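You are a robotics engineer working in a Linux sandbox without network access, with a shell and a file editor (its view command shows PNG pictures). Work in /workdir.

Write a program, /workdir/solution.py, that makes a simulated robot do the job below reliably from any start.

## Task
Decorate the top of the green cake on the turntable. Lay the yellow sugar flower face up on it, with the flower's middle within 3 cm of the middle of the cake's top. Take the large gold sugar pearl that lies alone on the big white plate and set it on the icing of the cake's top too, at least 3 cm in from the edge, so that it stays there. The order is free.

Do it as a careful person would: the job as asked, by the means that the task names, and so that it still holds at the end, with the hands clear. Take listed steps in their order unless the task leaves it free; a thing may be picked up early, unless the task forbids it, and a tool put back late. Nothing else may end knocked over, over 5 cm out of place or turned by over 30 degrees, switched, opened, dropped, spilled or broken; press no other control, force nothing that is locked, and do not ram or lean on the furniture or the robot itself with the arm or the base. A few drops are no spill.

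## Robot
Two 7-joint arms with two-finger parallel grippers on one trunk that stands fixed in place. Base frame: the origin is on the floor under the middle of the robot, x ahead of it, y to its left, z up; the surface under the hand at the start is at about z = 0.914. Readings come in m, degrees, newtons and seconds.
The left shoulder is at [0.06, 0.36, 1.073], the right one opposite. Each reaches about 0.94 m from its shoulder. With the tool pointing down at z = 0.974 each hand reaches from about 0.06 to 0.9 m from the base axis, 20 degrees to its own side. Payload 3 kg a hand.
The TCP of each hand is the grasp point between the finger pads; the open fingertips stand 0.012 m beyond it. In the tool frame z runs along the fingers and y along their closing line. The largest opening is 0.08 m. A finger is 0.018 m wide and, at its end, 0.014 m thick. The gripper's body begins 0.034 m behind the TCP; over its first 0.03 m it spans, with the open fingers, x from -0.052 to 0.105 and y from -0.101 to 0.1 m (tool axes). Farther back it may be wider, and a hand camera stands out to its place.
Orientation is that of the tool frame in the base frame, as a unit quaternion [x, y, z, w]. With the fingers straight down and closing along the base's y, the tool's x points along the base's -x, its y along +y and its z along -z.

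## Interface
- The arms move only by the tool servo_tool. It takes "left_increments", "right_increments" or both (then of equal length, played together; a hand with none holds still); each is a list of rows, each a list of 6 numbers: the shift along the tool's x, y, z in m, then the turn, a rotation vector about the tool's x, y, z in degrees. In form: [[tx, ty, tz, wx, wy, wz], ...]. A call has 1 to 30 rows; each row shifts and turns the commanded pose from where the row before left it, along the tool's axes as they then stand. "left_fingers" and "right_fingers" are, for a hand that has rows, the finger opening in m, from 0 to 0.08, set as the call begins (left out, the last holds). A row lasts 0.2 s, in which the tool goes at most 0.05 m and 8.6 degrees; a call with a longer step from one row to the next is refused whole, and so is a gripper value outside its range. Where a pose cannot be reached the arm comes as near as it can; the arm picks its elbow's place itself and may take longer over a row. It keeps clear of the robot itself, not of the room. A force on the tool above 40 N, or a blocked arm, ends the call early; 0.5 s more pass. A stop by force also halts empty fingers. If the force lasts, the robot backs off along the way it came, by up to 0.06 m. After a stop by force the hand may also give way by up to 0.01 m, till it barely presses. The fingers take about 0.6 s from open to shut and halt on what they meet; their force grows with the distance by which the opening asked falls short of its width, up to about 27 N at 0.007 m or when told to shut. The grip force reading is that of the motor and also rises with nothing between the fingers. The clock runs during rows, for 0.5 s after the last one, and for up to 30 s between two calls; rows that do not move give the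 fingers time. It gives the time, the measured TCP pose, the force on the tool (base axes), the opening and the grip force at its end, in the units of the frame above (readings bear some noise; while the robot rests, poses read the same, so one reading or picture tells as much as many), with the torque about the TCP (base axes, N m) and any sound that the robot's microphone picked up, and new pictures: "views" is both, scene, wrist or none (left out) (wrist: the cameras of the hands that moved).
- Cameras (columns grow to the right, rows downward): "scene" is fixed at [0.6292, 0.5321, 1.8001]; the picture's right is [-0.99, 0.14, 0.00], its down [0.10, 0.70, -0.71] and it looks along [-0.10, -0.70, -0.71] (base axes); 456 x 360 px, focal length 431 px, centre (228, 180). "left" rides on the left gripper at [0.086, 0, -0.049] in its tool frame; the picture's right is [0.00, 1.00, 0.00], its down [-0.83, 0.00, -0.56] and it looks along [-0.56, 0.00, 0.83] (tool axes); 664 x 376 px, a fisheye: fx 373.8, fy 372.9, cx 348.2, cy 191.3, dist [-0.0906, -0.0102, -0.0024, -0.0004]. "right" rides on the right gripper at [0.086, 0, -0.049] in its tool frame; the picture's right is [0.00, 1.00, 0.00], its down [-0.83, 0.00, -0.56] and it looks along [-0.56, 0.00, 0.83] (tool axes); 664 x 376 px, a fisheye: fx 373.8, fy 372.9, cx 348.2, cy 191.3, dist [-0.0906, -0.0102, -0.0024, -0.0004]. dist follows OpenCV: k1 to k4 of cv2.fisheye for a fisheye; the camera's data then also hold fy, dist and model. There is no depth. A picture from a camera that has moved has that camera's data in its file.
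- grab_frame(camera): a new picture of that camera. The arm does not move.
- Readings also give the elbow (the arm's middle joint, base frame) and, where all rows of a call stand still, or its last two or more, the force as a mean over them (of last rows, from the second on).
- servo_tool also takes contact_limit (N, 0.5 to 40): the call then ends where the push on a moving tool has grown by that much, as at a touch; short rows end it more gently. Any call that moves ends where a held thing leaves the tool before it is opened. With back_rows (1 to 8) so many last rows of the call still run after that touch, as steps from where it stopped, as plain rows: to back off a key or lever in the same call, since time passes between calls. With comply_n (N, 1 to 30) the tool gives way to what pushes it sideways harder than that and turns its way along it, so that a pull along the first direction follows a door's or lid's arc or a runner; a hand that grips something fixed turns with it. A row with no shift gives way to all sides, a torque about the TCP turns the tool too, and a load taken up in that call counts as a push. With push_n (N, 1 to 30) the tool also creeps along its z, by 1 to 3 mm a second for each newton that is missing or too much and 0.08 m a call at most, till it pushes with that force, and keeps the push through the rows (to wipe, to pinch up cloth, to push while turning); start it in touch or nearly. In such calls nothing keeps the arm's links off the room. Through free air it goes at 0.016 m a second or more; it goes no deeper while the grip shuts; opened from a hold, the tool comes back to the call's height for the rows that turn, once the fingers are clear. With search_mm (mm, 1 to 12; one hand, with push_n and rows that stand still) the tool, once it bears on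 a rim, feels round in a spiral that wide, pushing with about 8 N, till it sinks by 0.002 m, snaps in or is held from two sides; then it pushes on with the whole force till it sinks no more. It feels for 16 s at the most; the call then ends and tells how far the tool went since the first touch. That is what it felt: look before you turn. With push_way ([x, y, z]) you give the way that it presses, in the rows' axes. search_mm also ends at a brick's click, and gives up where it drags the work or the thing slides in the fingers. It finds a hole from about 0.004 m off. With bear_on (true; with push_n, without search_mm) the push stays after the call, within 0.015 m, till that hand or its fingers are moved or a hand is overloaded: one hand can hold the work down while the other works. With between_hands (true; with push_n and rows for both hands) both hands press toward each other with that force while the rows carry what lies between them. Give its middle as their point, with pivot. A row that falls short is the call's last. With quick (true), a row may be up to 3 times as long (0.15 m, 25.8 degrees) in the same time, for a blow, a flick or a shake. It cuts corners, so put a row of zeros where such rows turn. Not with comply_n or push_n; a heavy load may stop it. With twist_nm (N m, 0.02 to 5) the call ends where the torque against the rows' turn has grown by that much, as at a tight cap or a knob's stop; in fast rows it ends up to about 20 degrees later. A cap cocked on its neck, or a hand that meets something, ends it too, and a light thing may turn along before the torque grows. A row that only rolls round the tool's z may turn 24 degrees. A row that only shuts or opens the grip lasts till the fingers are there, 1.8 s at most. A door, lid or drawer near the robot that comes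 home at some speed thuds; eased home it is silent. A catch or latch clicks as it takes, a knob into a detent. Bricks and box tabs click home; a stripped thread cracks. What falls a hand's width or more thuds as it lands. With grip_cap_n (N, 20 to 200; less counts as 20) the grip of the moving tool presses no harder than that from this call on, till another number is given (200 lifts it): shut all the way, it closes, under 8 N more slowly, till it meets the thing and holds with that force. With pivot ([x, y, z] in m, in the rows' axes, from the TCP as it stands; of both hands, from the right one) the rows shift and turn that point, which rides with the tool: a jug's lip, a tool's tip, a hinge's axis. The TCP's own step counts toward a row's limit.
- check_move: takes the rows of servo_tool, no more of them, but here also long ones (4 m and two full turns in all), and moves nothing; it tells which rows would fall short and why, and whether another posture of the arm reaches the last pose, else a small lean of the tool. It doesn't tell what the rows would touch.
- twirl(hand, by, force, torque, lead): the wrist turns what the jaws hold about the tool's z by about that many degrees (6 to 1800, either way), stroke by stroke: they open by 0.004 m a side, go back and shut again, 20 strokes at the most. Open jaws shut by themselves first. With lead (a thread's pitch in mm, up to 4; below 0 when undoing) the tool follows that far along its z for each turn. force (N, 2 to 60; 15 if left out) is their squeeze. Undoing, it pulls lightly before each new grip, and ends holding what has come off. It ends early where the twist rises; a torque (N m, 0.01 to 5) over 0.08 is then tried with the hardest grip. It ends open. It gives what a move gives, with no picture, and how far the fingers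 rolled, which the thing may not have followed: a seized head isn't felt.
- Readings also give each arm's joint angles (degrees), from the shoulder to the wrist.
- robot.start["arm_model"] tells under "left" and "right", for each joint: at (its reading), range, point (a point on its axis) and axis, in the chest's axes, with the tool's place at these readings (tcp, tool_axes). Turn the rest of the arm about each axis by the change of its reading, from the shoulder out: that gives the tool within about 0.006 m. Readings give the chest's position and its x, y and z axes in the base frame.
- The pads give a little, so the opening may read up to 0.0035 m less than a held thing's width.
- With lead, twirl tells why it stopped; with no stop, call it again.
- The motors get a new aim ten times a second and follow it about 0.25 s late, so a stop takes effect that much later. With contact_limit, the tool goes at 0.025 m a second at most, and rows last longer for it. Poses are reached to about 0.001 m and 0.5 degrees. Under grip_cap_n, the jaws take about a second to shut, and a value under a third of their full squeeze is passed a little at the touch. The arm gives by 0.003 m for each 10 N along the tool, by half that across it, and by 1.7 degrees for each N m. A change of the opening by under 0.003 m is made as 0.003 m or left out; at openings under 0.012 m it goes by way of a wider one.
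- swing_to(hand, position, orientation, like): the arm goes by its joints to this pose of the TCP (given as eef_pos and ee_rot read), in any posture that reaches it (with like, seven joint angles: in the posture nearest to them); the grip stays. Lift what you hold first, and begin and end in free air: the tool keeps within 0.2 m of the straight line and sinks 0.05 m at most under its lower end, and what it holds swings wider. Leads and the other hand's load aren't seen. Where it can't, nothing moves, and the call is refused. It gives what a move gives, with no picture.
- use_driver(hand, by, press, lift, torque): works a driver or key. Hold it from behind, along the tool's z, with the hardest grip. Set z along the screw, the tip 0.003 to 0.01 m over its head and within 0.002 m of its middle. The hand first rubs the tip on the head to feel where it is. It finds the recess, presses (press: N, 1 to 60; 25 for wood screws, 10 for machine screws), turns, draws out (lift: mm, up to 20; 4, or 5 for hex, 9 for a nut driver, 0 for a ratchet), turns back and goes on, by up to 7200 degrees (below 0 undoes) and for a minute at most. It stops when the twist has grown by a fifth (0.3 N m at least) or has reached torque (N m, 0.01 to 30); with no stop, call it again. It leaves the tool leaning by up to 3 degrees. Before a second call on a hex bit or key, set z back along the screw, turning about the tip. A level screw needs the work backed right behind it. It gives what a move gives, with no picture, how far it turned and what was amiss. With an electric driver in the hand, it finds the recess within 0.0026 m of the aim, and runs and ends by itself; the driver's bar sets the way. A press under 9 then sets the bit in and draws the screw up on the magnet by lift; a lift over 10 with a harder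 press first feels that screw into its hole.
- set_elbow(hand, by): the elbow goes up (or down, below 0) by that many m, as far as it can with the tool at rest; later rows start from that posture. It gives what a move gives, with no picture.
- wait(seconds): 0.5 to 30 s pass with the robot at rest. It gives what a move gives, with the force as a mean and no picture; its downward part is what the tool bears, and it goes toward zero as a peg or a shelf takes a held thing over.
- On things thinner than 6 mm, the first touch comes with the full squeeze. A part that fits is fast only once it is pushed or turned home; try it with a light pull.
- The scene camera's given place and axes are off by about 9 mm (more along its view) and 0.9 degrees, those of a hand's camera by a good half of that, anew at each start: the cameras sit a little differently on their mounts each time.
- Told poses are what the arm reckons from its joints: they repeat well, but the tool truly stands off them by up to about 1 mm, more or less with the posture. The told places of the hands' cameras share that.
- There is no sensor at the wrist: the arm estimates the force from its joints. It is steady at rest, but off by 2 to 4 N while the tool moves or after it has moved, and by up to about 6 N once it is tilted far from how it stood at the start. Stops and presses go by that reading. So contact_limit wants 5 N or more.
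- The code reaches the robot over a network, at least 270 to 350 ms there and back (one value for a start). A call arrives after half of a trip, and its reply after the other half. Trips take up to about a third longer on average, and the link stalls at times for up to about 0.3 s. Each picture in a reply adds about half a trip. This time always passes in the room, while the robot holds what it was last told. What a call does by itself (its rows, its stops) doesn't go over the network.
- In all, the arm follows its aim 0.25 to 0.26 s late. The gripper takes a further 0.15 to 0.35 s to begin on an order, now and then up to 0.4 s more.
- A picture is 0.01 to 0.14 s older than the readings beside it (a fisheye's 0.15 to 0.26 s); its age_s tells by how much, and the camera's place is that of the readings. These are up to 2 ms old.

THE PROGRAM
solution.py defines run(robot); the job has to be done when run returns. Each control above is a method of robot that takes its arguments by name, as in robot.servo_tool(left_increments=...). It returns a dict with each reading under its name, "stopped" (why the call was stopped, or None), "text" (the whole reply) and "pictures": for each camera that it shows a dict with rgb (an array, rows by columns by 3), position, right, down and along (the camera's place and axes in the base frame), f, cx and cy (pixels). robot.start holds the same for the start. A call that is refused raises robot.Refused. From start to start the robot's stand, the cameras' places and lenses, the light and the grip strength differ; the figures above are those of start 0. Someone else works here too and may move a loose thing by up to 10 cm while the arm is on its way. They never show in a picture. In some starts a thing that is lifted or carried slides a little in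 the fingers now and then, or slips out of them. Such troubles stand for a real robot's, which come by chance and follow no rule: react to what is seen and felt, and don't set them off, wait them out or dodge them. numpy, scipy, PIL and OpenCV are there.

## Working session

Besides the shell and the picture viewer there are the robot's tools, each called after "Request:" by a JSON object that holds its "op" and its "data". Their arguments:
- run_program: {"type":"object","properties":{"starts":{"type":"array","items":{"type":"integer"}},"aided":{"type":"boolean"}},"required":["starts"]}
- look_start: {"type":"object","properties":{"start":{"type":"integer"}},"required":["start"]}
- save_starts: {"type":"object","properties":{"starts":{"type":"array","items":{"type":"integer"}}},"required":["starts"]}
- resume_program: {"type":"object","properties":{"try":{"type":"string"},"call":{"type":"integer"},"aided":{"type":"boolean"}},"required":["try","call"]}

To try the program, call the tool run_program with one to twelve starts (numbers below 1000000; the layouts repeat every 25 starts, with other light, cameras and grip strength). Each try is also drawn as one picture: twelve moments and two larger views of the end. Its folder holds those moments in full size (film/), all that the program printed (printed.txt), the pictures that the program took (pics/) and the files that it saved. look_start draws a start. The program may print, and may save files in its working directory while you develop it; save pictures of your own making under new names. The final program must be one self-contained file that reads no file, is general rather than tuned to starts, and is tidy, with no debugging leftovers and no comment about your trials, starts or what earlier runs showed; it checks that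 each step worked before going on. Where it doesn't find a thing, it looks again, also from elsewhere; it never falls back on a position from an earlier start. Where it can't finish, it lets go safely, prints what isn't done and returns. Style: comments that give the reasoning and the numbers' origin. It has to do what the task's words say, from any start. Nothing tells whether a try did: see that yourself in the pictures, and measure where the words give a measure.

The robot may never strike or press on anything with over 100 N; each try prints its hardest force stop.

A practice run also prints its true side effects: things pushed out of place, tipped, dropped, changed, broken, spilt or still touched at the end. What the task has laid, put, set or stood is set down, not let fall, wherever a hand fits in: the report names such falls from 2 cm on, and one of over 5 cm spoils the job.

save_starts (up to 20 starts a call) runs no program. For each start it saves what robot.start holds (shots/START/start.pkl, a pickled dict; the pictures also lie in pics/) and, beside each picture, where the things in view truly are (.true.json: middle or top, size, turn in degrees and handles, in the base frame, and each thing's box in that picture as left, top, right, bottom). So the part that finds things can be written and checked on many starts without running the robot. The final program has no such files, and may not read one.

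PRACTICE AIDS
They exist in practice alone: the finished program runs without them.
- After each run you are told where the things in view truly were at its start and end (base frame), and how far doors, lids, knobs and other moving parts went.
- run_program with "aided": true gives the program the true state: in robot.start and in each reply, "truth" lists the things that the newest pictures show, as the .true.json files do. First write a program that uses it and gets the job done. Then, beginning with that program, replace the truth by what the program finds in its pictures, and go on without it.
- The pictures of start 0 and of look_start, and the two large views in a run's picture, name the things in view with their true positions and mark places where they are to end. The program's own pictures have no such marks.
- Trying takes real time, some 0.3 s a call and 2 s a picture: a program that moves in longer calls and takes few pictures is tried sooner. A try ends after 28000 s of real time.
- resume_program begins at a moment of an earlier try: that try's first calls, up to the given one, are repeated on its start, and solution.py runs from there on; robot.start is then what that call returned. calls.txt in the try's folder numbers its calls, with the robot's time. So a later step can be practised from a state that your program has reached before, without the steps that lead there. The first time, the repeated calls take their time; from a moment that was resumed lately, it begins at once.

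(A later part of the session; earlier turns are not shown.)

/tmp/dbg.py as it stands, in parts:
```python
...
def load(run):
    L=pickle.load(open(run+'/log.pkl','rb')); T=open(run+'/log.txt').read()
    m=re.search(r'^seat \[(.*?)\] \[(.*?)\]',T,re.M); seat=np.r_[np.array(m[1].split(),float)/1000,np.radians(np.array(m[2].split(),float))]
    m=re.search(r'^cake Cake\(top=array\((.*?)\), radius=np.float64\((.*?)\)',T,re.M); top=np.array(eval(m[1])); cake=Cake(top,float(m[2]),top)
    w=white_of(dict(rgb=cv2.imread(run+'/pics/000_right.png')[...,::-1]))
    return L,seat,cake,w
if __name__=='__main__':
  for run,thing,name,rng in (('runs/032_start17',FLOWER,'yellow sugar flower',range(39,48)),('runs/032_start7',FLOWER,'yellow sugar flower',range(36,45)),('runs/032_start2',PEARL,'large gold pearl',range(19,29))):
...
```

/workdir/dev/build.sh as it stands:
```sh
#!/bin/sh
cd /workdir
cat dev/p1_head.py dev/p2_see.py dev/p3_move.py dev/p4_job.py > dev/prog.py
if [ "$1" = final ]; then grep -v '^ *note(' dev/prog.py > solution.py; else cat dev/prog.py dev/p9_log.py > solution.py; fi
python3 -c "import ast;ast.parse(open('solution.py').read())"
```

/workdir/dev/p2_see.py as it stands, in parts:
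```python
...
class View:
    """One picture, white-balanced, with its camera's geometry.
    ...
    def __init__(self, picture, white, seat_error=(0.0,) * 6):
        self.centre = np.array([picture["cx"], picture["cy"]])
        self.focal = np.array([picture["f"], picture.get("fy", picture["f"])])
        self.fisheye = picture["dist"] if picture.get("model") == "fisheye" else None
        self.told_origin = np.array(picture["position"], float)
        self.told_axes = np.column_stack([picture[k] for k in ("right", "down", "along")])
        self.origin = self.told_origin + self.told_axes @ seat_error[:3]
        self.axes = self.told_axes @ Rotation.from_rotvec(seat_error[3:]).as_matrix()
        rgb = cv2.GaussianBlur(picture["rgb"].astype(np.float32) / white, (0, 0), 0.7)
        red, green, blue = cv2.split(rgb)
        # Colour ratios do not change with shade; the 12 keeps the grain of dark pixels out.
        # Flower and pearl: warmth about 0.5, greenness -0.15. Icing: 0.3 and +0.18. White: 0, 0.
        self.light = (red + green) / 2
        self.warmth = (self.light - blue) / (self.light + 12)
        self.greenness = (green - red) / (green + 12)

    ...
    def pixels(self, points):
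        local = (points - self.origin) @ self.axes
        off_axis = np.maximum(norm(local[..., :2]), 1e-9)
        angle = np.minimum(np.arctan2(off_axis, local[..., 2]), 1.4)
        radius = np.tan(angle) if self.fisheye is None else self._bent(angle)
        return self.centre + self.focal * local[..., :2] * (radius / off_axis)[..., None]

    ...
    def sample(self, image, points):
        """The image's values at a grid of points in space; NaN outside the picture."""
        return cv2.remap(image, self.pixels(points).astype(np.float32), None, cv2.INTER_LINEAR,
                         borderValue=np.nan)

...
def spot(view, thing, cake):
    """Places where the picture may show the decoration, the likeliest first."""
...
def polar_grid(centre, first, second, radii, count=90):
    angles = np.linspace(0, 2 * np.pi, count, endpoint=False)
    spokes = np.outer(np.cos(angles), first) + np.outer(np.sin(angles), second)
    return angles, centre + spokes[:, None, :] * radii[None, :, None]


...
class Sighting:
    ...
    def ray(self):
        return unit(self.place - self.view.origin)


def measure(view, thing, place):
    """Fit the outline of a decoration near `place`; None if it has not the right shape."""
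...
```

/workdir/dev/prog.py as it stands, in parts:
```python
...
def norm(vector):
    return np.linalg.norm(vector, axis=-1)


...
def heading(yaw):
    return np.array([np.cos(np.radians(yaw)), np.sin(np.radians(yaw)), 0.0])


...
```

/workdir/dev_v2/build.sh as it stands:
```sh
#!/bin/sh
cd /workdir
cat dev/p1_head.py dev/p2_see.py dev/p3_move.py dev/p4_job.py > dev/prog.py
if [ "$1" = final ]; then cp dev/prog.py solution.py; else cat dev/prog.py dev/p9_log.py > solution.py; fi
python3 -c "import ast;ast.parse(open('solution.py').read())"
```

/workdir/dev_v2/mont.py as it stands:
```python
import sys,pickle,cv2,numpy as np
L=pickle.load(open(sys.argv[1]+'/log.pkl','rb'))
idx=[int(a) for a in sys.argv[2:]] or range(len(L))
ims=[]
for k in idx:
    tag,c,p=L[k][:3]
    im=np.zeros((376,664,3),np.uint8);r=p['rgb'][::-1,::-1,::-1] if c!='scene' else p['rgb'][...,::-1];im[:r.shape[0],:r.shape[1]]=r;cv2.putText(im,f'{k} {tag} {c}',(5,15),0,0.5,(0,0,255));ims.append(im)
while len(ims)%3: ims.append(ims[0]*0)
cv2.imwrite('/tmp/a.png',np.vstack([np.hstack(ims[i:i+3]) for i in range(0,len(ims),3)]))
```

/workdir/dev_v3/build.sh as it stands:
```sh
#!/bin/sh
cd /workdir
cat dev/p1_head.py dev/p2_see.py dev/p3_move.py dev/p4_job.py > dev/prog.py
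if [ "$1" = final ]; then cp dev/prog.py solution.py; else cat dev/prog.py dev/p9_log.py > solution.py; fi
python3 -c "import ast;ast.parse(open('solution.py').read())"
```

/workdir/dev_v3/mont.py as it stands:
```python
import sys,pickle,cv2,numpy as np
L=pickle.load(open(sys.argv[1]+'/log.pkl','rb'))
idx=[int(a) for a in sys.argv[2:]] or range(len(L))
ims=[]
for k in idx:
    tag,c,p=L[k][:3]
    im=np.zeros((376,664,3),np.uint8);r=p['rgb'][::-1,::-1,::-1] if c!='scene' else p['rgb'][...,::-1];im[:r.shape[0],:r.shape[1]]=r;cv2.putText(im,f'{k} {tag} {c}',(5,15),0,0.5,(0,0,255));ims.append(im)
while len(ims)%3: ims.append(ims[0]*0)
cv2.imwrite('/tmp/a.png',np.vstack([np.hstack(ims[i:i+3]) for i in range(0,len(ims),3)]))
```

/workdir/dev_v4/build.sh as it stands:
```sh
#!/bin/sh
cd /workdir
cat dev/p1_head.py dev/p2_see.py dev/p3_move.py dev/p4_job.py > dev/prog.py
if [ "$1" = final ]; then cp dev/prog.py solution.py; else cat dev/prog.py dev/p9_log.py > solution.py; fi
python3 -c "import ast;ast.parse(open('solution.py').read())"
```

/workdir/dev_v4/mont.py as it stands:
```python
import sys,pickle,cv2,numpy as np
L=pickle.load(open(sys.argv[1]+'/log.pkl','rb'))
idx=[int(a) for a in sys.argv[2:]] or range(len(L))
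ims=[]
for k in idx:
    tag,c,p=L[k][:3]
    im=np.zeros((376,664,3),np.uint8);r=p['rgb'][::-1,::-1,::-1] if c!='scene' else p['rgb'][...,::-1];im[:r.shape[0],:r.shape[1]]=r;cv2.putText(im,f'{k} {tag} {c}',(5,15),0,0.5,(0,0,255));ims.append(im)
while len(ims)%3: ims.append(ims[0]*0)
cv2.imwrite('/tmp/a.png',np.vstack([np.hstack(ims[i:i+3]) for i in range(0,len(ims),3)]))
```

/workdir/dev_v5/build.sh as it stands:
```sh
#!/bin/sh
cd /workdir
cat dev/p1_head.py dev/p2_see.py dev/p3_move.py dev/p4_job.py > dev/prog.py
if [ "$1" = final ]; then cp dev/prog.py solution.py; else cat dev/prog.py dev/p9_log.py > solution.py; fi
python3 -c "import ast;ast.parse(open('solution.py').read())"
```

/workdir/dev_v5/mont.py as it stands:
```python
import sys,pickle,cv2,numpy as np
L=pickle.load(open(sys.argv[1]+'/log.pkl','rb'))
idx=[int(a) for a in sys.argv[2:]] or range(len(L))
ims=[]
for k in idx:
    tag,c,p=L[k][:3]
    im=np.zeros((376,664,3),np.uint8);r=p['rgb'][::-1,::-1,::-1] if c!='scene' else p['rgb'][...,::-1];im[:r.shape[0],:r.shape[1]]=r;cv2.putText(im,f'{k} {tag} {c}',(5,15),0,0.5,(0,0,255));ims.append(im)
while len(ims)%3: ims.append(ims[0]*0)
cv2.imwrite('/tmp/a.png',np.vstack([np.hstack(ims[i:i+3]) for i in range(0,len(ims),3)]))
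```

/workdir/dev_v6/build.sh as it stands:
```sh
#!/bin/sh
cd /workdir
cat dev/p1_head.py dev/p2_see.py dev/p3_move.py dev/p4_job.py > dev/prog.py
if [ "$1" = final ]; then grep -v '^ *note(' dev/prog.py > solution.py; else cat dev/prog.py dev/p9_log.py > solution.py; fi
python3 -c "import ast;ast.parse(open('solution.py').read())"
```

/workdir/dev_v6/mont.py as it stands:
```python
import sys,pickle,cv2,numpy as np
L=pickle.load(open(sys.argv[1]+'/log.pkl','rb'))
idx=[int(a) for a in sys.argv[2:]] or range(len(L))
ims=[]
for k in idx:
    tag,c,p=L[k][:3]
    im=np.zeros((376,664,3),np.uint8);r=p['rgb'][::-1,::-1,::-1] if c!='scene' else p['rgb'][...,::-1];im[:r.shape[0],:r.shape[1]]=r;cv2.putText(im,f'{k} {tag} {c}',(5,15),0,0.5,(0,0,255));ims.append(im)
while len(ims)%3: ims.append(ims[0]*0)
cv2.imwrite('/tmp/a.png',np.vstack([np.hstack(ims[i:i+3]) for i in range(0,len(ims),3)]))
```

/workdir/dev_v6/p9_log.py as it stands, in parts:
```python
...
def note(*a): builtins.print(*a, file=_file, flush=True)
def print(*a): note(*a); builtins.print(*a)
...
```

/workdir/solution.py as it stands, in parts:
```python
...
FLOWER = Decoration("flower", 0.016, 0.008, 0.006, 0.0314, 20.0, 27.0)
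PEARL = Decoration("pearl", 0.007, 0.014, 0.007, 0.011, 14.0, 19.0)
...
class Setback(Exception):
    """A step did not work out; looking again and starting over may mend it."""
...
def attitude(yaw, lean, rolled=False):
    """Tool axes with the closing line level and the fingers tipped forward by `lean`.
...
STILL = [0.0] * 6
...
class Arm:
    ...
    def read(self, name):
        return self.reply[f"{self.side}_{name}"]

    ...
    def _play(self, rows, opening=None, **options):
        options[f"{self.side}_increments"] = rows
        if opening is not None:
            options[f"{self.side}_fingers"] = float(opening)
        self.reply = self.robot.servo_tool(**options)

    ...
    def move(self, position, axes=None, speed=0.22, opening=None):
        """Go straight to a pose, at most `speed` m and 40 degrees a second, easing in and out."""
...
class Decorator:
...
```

```bash
cd /workdir; cat > /tmp/drop2.py <<'E'

_st=dict(n={FLOWER:0,PEARL:0})
_rng=np.random.default_rng()
_pa=Decorator.placing_axes
def _placing(self,spot,lean,rolled):
    t=self.arm.load.thing
    if _st['n'][t]<1:
        _st['n'][t]+=1
        r=_rng.uniform(0.118,0.135); ax=attitude(0,40); p=self.cake.top+[-r-0.004,_rng.uniform(-0.02,0.02),-0.03 if t is FLOWER else -0.1]
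        self.arm.move(p+[-0.03,0,0],attitude(0,40 if t is PEARL else 27)); self.arm.move(p+[0,0,0],speed=0.05); self.arm._play([STILL]*3)
        note('DROP 3',p); self.arm._play([STILL]*4,0.045)
        self.arm.move(p+[-0.06,0,0.02])
        raise Setback('forced')
    return _pa(self,spot,lean,rolled)
Decorator.placing_axes=_placing
E
sh dev/build.sh; cat /tmp/drop2.py >> solution.py; cat > dev/drops.py <<'E'
import glob,re,sys,numpy as np
for r in sorted(glob.glob(f'runs/{sys.argv[1]}_*/log.txt')):
    L=open(r).read().split('\n'); out=[]; top=None
    for l in L:
        m=re.search(r"TRUTH cake top \(\[(.*?)\]",l)
        if m and top is None: top=np.array(eval(m[1]))
        if l.startswith('DROP'): out.append('\n    DROP')
        m=re.search(r'TRUTH (yel|lar).*?\(\[(.*?)\], (.*?), (.*?)\)',l)
        if m and top is not None and out:
            p=np.array(eval(m[2]))-top
            if p[2]<0.012 and p[1]>-0.4: out.append(f"{m[1][0]}({p[0]:.3f},{p[1]:.3f},{p[2]:.3f} t{m[4]})".replace('0.','.'))
        if ' far ' in l and out: out.append(l[l.rindex('['):].replace(' ',''))
        if l.startswith('pinch') and out: out.append('P%.1f'%(sum(eval(l[l.index('['):l.index(']')+1]))/4))
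        if l.startswith('Setback'): out.append('<'+l[9:46].replace('the ','')+'>')
        if l.startswith(('Done','Not done')): out.append(l[:20])
    o=[]
    for x in out:
        if x not in o[-2:]: o.append(x)
    print(r[9:-8],*o)
E
```

```text
(no output)
```

Request:
{"op": "run_program", "data": {"starts": [0,1,2,5,10,11], "aided": true}}

```text
start 0: the program ran to its end; ended at 329 s after 245 calls; force stops 0; side effects: none; picture: runs/033_start0/film.png
truly, at the start (base frame, m): yellow sugar flower middle [0.54, -0.1, 0.918], turned -90.0 degrees; cake top top [0.835, -0.147, 1.197], turned -90.0 degrees; large gold pearl middle [0.51, 0.11, 0.927], turned -90.0 degrees
truly, at the end (base frame, m): yellow sugar flower middle [0.826, -0.15, 1.201], turned -160.0 degrees; cake top top [0.835, -0.147, 1.197], turned -91.0 degrees; large gold pearl middle [0.798, -0.105, 1.204], turned -134.0 degrees
truly, parts that move: wide black brush bristles turns from 0 (shut) to 55 (open) degrees: 0.4 at the start, 0.4 to 0.4 on the way, 0.4 at the end; wooden paint brush bristles turns from 0 (shut) to 55 (open) degrees: 0.3 at the start, 0.3 to 0.3 on the way, 0.3 at the end; turntable platter turns from 0 (shut) to 360 (open) degrees: 0 at the start, -1.2 to 0 on the way, -1.2 at the end; top tool cabinet drawer slides from 0 (shut) to 475 (open) mm: 0 at the start, 0 to 0 on the way, 0 at the end; fine red brush bristles turns from 0 (shut) to 55 (open) degrees: 0.3 at the start, 0.3 to 0.3 on the way, 0.3 at the end; third wall cupboard cupboard door turns from 0 (shut) to 94 (open) degrees: 0 at the start, 0 to 0 on the way, 0 at the end
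Setback: the grip on the pearl has gone.
Setback: the flower is no longer where it was.
Setback: forced.
Done: the flower and the pearl lie on the cake.

start 1: the program ran to its end; ended at 739 s after 583 calls; force stops 0; side effects: big pearl was dropped, not set down; picture: runs/033_start1/film.png
truly, at the start (base frame, m): yellow sugar flower middle [0.49, -0.1, 0.918], turned -90.0 degrees; cake top top [0.785, -0.147, 1.197], turned -90.0 degrees; large gold pearl middle [0.46, 0.11, 0.927], turned -90.0 degrees
truly, at the end (base frame, m): yellow sugar flower middle [0.77, -0.151, 1.201], turned -127.0 degrees; cake top top [0.785, -0.147, 1.197], turned -90.0 degrees; top tool cabinet drawer middle [0.502, 0.485, 0.779], slid to 0.0 (shut 0.0, open 0.475)
truly, parts that move: top tool cabinet drawer slides from 0 (shut) to 475 (open) mm: 0 at the start, 0 to 0 on the way, 0 at the end; wide black brush bristles turns from 0 (shut) to 55 (open) degrees: 0.4 at the start, 0.4 to 0.4 on the way, 0.4 at the end; wooden paint brush bristles turns from 0 (shut) to 55 (open) degrees: 0.3 at the start, 0.3 to 0.3 on the way, 0.3 at the end; turntable platter turns from 0 (shut) to 360 (open) degrees: 0 at the start, -0.1 to 0 on the way, -0.1 at the end; fine red brush bristles turns from 0 (shut) to 55 (open) degrees: 0.3 at the start, 0.3 to 0.3 on the way, 0.3 at the end; third wall cupboard cupboard door turns from 0 (shut) to 94 (open) degrees: 0 at the start, 0 to 0 on the way, 0 at the end
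Setback: the grip on the pearl has gone.
Setback: the pearl is not to be seen.
Setback: the pearl is not to be seen.
Setback: the pearl is not to be seen.
Setback: the pearl is not to be seen.
Setback: the pearl is not to be seen.
Setback: forced.
Setback: the pearl is not to be seen.
Setback: the pearl is not to be seen.
Setback: the pearl is not to be seen.
Setback: the pearl is not to be seen.
Setback: the pearl is not to be seen.
Setback: the pearl is not to be seen.
Not done: the pearl is not in its place on the cake.

start 2: the program ran to its end; ended at 745 s after 588 calls; force stops 0; side effects: flower tipped; flower was dropped, not set down; yellow sugar flower was let fall 13 cm into its place; picture: runs/033_start2/film.png
truly, at the start (base frame, m): yellow sugar flower middle [0.54, -0.05, 0.918], turned -90.0 degrees; cake top top [0.835, -0.097, 1.197], turned -90.0 degrees; large gold pearl middle [0.51, 0.16, 0.927], turned -90.0 degrees
truly, at the end (base frame, m): yellow sugar flower middle [0.643, -0.074, 0.918], turned -23.0 degrees; cake top top [0.835, -0.097, 1.197], turned -90.0 degrees; top tool cabinet drawer middle [0.552, 0.535, 0.779], slid to 0.0 (shut 0.0, open 0.475); wide black brush middle [0.614, 0.388, 0.919], turned -86.0 degrees
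truly, parts that move: top tool cabinet drawer slides from 0 (shut) to 475 (open) mm: 0 at the start, 0 to 0 on the way, 0 at the end; wide black brush bristles turns from 0 (shut) to 55 (open) degrees: 0.4 at the start, 0.4 to 0.4 on the way, 0.4 at the end; turntable platter turns from 0 (shut) to 360 (open) degrees: 0 at the start, 0 to 0 on the way, -0 at the end; wooden paint brush bristles turns from 0 (shut) to 55 (open) degrees: 0.3 at the start, 0.3 to 0.3 on the way, 0.3 at the end; fine red brush bristles turns from 0 (shut) to 55 (open) degrees: 0.3 at the start, 0.3 to 0.3 on the way, 0.3 at the end; third wall cupboard cupboard door turns from 0 (shut) to 94 (open) degrees: 0 at the start, 0 to 0 on the way, 0 at the end
Setback: the grip on the pearl has gone.
Setback: forced.
Setback: the flower is not between the fingers.
Setback: the flower is not between the fingers.
Setback: the flower lies face down, where the fingers would crush it.
Setback: the flower is not between the fingers.
Setback: the flower is not between the fingers.
Setback: the flower lies face down, where the fingers would crush it.
Setback: the flower lies face down, where the fingers would crush it.
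Setback: the flower is not between the fingers.
Setback: the flower is not between the fingers.
Setback: the flower is not between the fingers.
Setback: the flower is not between the fingers.
Not done: the flower is not in its place on the cake.

start 5: the program ran to its end; ended at 316 s after 232 calls; force stops 0; side effects: none; picture: runs/033_start5/film.png
truly, at the start (base frame, m): yellow sugar flower middle [0.49, -0.15, 0.918], turned -90.0 degrees; cake top top [0.785, -0.196, 1.197], turned -90.0 degrees; large gold pearl middle [0.46, 0.06, 0.927], turned -90.0 degrees
truly, at the end (base frame, m): yellow sugar flower middle [0.772, -0.202, 1.201], turned -92.0 degrees; cake top top [0.785, -0.196, 1.197], turned -90.0 degrees; large gold pearl middle [0.747, -0.157, 1.204], turned -127.0 degrees
truly, parts that move: wide black brush bristles turns from 0 (shut) to 55 (open) degrees: 0.4 at the start, 0.4 to 0.4 on the way, 0.4 at the end; wooden paint brush bristles turns from 0 (shut) to 55 (open) degrees: 0.3 at the start, 0.3 to 0.3 on the way, 0.3 at the end; turntable platter turns from 0 (shut) to 360 (open) degrees: 0 at the start, 0 to 0.2 on the way, 0.2 at the end; top tool cabinet drawer slides from 0 (shut) to 475 (open) mm: 0 at the start, 0 to 0 on the way, 0 at the end; fine red brush bristles turns from 0 (shut) to 55 (open) degrees: 0.3 at the start, 0.3 to 0.3 on the way, 0.3 at the end; third wall cupboard cupboard door turns from 0 (shut) to 94 (open) degrees: 0 at the start, 0 to 0 on the way, 0 at the end; left base cupboard door turns from 0 (shut) to 108 (open) degrees: 0 at the start, 0 to 0 on the way, 0 at the end
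Setback: the grip on the pearl has gone.
Setback: the flower is no longer where it was.
Setback: forced.
Done: the flower and the pearl lie on the cake.

start 10: the program ran to its end; ended at 296 s after 231 calls; force stops 0; side effects: none; picture: runs/033_start10/film.png
truly, at the start (base frame, m): yellow sugar flower middle [0.54, -0.15, 0.918], turned -90.0 degrees; cake top top [0.835, -0.197, 1.197], turned -90.0 degrees; large gold pearl middle [0.51, 0.06, 0.927], turned -90.0 degrees
truly, at the end (base frame, m): yellow sugar flower middle [0.825, -0.199, 1.201], turned -72.0 degrees; cake top top [0.835, -0.197, 1.197], turned -91.0 degrees; large gold pearl middle [0.795, -0.156, 1.204], turned -130.0 degrees
truly, parts that move: wide black brush bristles turns from 0 (shut) to 55 (open) degrees: 0.4 at the start, 0.4 to 0.4 on the way, 0.4 at the end; turntable platter turns from 0 (shut) to 360 (open) degrees: 0 at the start, -0.8 to 0.3 on the way, -0.7 at the end; wooden paint brush bristles turns from 0 (shut) to 55 (open) degrees: 0.3 at the start, 0.3 to 0.3 on the way, 0.3 at the end; top tool cabinet drawer slides from 0 (shut) to 475 (open) mm: 0 at the start, 0 to 0 on the way, 0 at the end; fine red brush bristles turns from 0 (shut) to 55 (open) degrees: 0.3 at the start, 0.3 to 0.3 on the way, 0.3 at the end; third wall cupboard cupboard door turns from 0 (shut) to 94 (open) degrees: 0 at the start, 0 to 0 on the way, 0 at the end
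Setback: the grip on the pearl has gone.
Setback: forced.
Done: the flower and the pearl lie on the cake.

start 11: the program ran to its end; ended at 305 s after 233 calls; force stops 0; side effects: none; picture: runs/033_start11/film.png
truly, at the start (base frame, m): yellow sugar flower middle [0.49, -0.15, 0.918], turned -90.0 degrees; cake top top [0.785, -0.197, 1.197], turned -90.0 degrees; large gold pearl middle [0.46, 0.06, 0.927], turned -90.0 degrees; green cake middle [0.785, -0.197, 1.122], turned -90.0 degrees; side plate middle [0.46, 0.06, 0.924], turned -90.0 degrees
truly, at the end (base frame, m): yellow sugar flower middle [0.771, -0.203, 1.201], turned -89.0 degrees; cake top top [0.785, -0.197, 1.197], turned -90.0 degrees; large gold pearl middle [0.747, -0.159, 1.204], turned -127.0 degrees; green cake middle [0.785, -0.197, 1.122], turned -90.0 degrees
truly, parts that move: wide black brush bristles turns from 0 (shut) to 55 (open) degrees: 0.4 at the start, 0.4 to 0.4 on the way, 0.4 at the end; turntable platter turns from 0 (shut) to 360 (open) degrees: 0 at the start, -0.1 to 0.1 on the way, -0.1 at the end; top tool cabinet drawer slides from 0 (shut) to 475 (open) mm: 0 at the start, 0 to 0 on the way, 0 at the end; fine red brush bristles turns from 0 (shut) to 55 (open) degrees: 0.3 at the start, 0.3 to 0.3 on the way, 0.3 at the end; wooden paint brush bristles turns from 0 (shut) to 55 (open) degrees: 0.3 at the start, 0.3 to 0.3 on the way, 0.3 at the end; third wall cupboard cupboard door turns from 0 (shut) to 94 (open) degrees: 0 at the start, 0 to 0 on the way, 0 at the end
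Setback: the grip on the pearl has gone.
Setback: the flower is no longer where it was.
Setback: forced.
Done: the flower and the pearl lie on the cake.
```

```bash
cd /workdir; cp final_v1.py solution.py; python3 dev/drops.py 033; grep -E "pic |Setback" runs/033_start1/log.txt | sed -n 12,45p | tr '\n' ' ' | sed 's/  */ /g'; echo; grep -E "flower far|Setback|^pinch|^touch" runs/033_start2/log.txt | cut -c1-190 | tail -42
```

```text
start0 
    DROP <grip on pearl has gone.> l(-.118,-.003,-.144 t26) P7.7 l(-.038,.042,.007 t8) y(-.278,.118,-.279 t0) <flower is no longer where it was.> [71.160.0.] P1.1 
    DROP <forced.> y(-.146,.014,-.150 t0) [-9.155.0.] P0.6 y(-.009,-.003,.004 t0) l(-.037,.042,.007 t8) Done: the flower and
start1 
    DROP <grip on pearl has gone.> <pearl is not to be seen.> [36.160.0.] P0.1 P1.3 
    DROP <forced.> y(-.122,.001,-.147 t0) y(-.123,.001,-.147 t0) P0.1 P0.0 P1.1 y(-.015,-.004,.004 t0) <pearl is not to be seen.> Not done: the pearl 
start10 
    DROP <grip on pearl has gone.> l(-.123,-.012,-.144 t26) P7.6 l(-.040,.041,.007 t14) [0.160.0.] P1.2 
    DROP <forced.> y(-.131,.002,-.147 t22) y(-.131,.002,-.147 t21) P0.1 P0.4 y(-.010,-.002,.004 t0) Done: the flower and
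start11 
    DROP <grip on pearl has gone.> l(-.127,-.008,-.144 t26) P8.2 l(-.038,.038,.007 t13) y(-.330,-.019,-.279 t0) <flower is no longer where it was.> [23.160.0.] P1.4 
    DROP <forced.> y(-.123,-.008,-.147 t0) P1.1 l(-.038,.038,.007 t13) y(-.014,-.006,.004 t0) Done: the flower and
start2 
    DROP <grip on pearl has gone.> l(-.124,-.013,-.144 t26) P8.8 l(-.038,.040,.007 t10) [36.160.0.] P1.4 
    DROP <forced.> y(-.195,.017,-.279 t180) l(-.038,.040,.007 t11) [-6.160.0.] P0.1 P0.3 y(-.194,.018,-.279 t180) <flower is not between fingers> [-5.160.0.] P0.4 <flower is not between fingers> [-5.160.-0.] <flower lies face down, where > [-5.160.0.] P0.1 P0.4 y(-.194,.019,-.279 t180) <flower is not between fingers> [-5.160.0.] P0.5 y(-.194,.019,-.279 t180) <flower is not between fingers> [-8.160.-0.] <flower lies face down, where > [-7.160.0.] [-8.160.0.] P0.2 P0.3 y(-.193,.020,-.279 t180) <flower is not between fingers> [-7.160.0.] P0.1 P0.4 <flower is not between fingers> [-7.160.0.] P0.0 P0.2 P0.5 y(-.192,.022,-.279 t180) <flower is not between fingers> [-5.160.0.] P0.3 P0.4 y(-.192,.023,-.279 t180) <flower is not between fingers> Not done: the flower
start5 
    DROP <grip on pearl has gone.> l(-.120,.009,-.144 t26) P6.5 l(-.038,.039,.007 t14) y(-.340,.071,-.279 t0) <flower is no longer where it was.> [39.160.0.] P0.7 
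    DROP <forced.> y(-.139,.015,-.150 t2) l(-.038,.039,.007 t13) [-9.150.0.] P0.8 y(-.013,-.006,.004 t0) Done: the flower and
 pic 11 right pic 12 right Setback: the grip on the pearl has gone. pic 13 right pic 14 right pic 15 right pic 16 right pic 17 right pic 18 right pic 19 right pic 20 right pic 21 right pic 22 right pic 23 left pic 24 scene Setback: the pearl is not to be seen. pic 25 right pic 26 right pic 27 right pic 28 right pic 29 right pic 30 right pic 31 right pic 32 right pic 33 right pic 34 left pic 35 scene Setback: the pearl is not to be seen. pic 36 right pic 37 right pic 38 right pic 39 right pic 40 right pic 41 right 
Setback: the flower is not between the fingers.
flower far [ 0.6382 -0.0796  0.92  ] 0.0148 near [ 0.6345 -0.0776  0.92  ] 0.0148 tri [ 0.6407 -0.0784  0.9163] 0.0002 [ -5. 160.   0.]
touch 4.2 [-0.7, -0.8, 1.5]
pinch flower 0.0314 [np.float64(0.39999999999999997), np.float64(0.39999999999999997), np.float64(0.39999999999999997), np.float64(0.39999999999999997)] 0.0313
Setback: the flower is not between the fingers.
flower far [ 0.6387 -0.0786  0.92  ] 0.0149 near [ 0.6341 -0.077   0.92  ] 0.0147 tri [ 0.6411 -0.0775  0.9161] 0.0001 [ -5. 160.  -0.]
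Setback: the flower lies face down, where the fingers would crush it.
flower far [ 0.6387 -0.0786  0.92  ] 0.0149 near [ 0.6346 -0.0772  0.92  ] 0.0148 tri [ 0.6409 -0.0777  0.9164] 0.0001 [ -5. 160.   0.]
touch 4.0 [-1.8, -0.7, 0.6]
pinch flower 0.0314 [np.float64(0.05), np.float64(0.05), np.float64(0.05), np.float64(0.05)] 0.0313
pinch flower 0.0307 [np.float64(0.35000000000000003), np.float64(0.35000000000000003), np.float64(0.35000000000000003), np.float64(0.35000000000000003)] 0.0304
Setback: the flower is not between the fingers.
flower far [ 0.6391 -0.0788  0.92  ] 0.0148 near [ 0.6348 -0.0769  0.92  ] 0.0147 tri [ 0.6416 -0.0776  0.9161] 0.0001 [ -5. 160.   0.]
touch 4.5 [-1.9, 0.2, 0.8, 2.9]
pinch flower 0.0314 [np.float64(0.5), np.float64(0.5), np.float64(0.5), np.float64(0.5)] 0.0315
Setback: the flower is not between the fingers.
flower far [ 0.6394 -0.078   0.92  ] 0.0149 near [ 0.6343 -0.0761  0.92  ] 0.0147 tri [ 0.642  -0.077   0.9158] 0.0002 [ -8. 160.  -0.]
Setback: the flower lies face down, where the fingers would crush it.
flower far [ 0.6397 -0.0779  0.92  ] 0.0149 near [ 0.6348 -0.0757  0.92  ] 0.0147 tri [ 0.6423 -0.0767  0.9156] 0.0001 [ -7. 160.   0.]
Setback: the flower lies face down, where the fingers would crush it.
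flower far [ 0.6396 -0.0777  0.92  ] 0.0149 near [ 0.6349 -0.076   0.92  ] 0.0147 tri [ 0.6419 -0.0768  0.9161] 0.0002 [ -8. 160.   0.]
touch 4.3 [-1.5, 0.1, 2.1]
pinch flower 0.0314 [np.float64(0.19999999999999998), np.float64(0.19999999999999998), np.float64(0.19999999999999998), np.float64(0.19999999999999998)] 0.0315
pinch flower 0.0309 [np.float64(0.35), np.float64(0.35), np.float64(0.35), np.float64(0.35)] 0.0306
Setback: the flower is not between the fingers.
flower far [ 0.6397 -0.0771  0.92  ] 0.0148 near [ 0.6358 -0.0756  0.92  ] 0.0148 tri [ 0.6418 -0.0762  0.9166] 0.0001 [ -7. 160.   0.]
touch 3.9 [-2.3, -1.7, 0.4]
pinch flower 0.0314 [np.float64(0.1), np.float64(0.1), np.float64(0.1), np.float64(0.1)] 0.0315
pinch flower 0.0309 [np.float64(0.15), np.float64(0.15), np.float64(0.15), np.float64(0.15)] 0.0304
pinch flower 0.0298 [np.float64(0.375), np.float64(0.375), np.float64(0.375), np.float64(0.375)] 0.0297
Setback: the flower is not between the fingers.
flower far [ 0.6405 -0.077   0.92  ] 0.0148 near [ 0.6353 -0.0752  0.92  ] 0.0146 tri [ 0.6431 -0.0759  0.9157] 0.0002 [ -7. 160.   0.]
touch 4.6 [-2.9, -2.8, -0.4]
pinch flower 0.0314 [np.float64(0.025), np.float64(0.025), np.float64(0.025), np.float64(0.025)] 0.0315
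pinch flower 0.0309 [np.float64(0.25), np.float64(0.25), np.float64(0.25), np.float64(0.25)] 0.0306
pinch flower 0.03 [np.float64(0.5249999999999999), np.float64(0.5249999999999999), np.float64(0.5249999999999999), np.float64(0.5249999999999999)] 0.0297
Setback: the flower is not between the fingers.
flower far [ 0.6414 -0.0756  0.92  ] 0.0148 near [ 0.6365 -0.0739  0.92  ] 0.0147 tri [ 0.644  -0.0745  0.9158] 0.0002 [ -5. 160.   0.]
touch 4.6 [-2.3, -1.9, 0.7]
pinch flower 0.0314 [np.float64(0.3), np.float64(0.3), np.float64(0.3), np.float64(0.3)] 0.0317
pinch flower 0.0311 [np.float64(0.42500000000000004), np.float64(0.42500000000000004), np.float64(0.42500000000000004), np.float64(0.42500000000000004)] 0.0308
Setback: the flower is not between the fingers.
```

```bash
cd /workdir; python3 dev/mont.py runs/033_start1 13 14 15 16 17 18 19 20 21; cat > /tmp/face.py <<'E'
exec(open('/tmp/dbg.py').read().split("if __name__")[0])
import glob
rows=[]; crops={0:[],1:[]}
for run in sorted(glob.glob('runs/02[1-9]_*')+glob.glob('runs/03[0-9]_*')):
    try: L,seat,cake,w=load(run)
    except Exception: continue
    last=None; n=0
    for k,(tag,c,p,_,truth) in enumerate(L):
        if c!='right': continue
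        tr=[t for t in truth or [] if t['name']=='yellow sugar flower']
        if not tr: continue
        t=tr[0]; pos=np.array(t['centre']); down=int(t['tilt']>120)
        if 30<t['tilt']<150 or norm(pos-p['position'])>0.31 or pos[2]>1.205 or 0.93<pos[2]<1.04 or 1.06<pos[2]<1.19: continue
        if norm(pos-p['position'])<0.135: continue
        v=View(p,w,seat); s=None
        for q in spot(v,FLOWER,cake):
            if norm(q-pos)<0.02: s=measure(v,FLOWER,q); break
        if s is None: continue
        n+=1
        if n>14: break
        _,heart=polar_grid(s.place,heading(0),heading(90),np.linspace(0,0.003,7),24)
        g=np.linspace(-0.018,0.018,72); G=s.place+g[:,None,None]*heading(0)+g[None,:,None]*heading(90)
        crop=cv2.remap(p['rgb'],v.pixels(G).astype(np.float32),None,cv2.INTER_CUBIC)
        rows.append(dict(run=run,k=k,down=down,w=np.ptp(v.sample(v.warmth,heart)),l=np.ptp(np.log(v.sample(v.light,heart)+12)),d=norm(s.place-v.origin),el=s.ray[2],r=s.radius,crop=crop,oncake=pos[2]>1.19,
             light=v.sample(v.light,G),warm=v.sample(v.warmth,G)))
pickle.dump(rows,open('/tmp/faces.pkl','wb'))
for d in (0,1):
    R=[r for r in rows if r['down']==d]; print(d,len(R),'up by test',sum(r['w']>0.12 or r['l']>0.45 for r in R))
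    for key in 'wlr': print('  ',key,np.percentile([r[key] for r in R],[0,2,10,50,90,100]).round(4))
D=[r for r in rows if r['down']][:40]; U=sorted([r for r in rows if not r['down']],key=lambda r:max(r['w']/0.12,r['l']/0.45))[:20]+[r for r in rows if not r['down']][::12][:20]
ims=[]
for r in D+[None]*(-len(D)%10)+U:
    if r is None: ims.append(np.zeros((144,144,3),np.uint8)); continue
    im=cv2.resize(r['crop'][...,::-1],(144,144)); cv2.putText(im,'%.2f %.2f %.2f'%(r['w'],r['l'],r['d']),(2,12),0,0.42,(0,0,255)); ims.append(im)
ims+=[ims[0]*0]*(-len(ims)%10)
cv2.imwrite('/tmp/b.png',np.vstack([np.hstack(ims[i:i+10]) for i in range(0,len(ims),10)]))
E
python3 /tmp/face.py
```

```text
0 493 up by test 493
   w [0.069 0.13  0.181 0.269 0.37  0.473]
   l [0.159 0.214 0.284 0.463 0.661 1.044]
   r [0.014 0.015 0.015 0.016 0.016 0.02 ]
1 47 up by test 3
   w [0.014 0.015 0.024 0.064 0.102 0.119]
   l [0.041 0.042 0.126 0.318 0.428 0.516]
   r [0.014 0.014 0.014 0.015 0.016 0.017]
```

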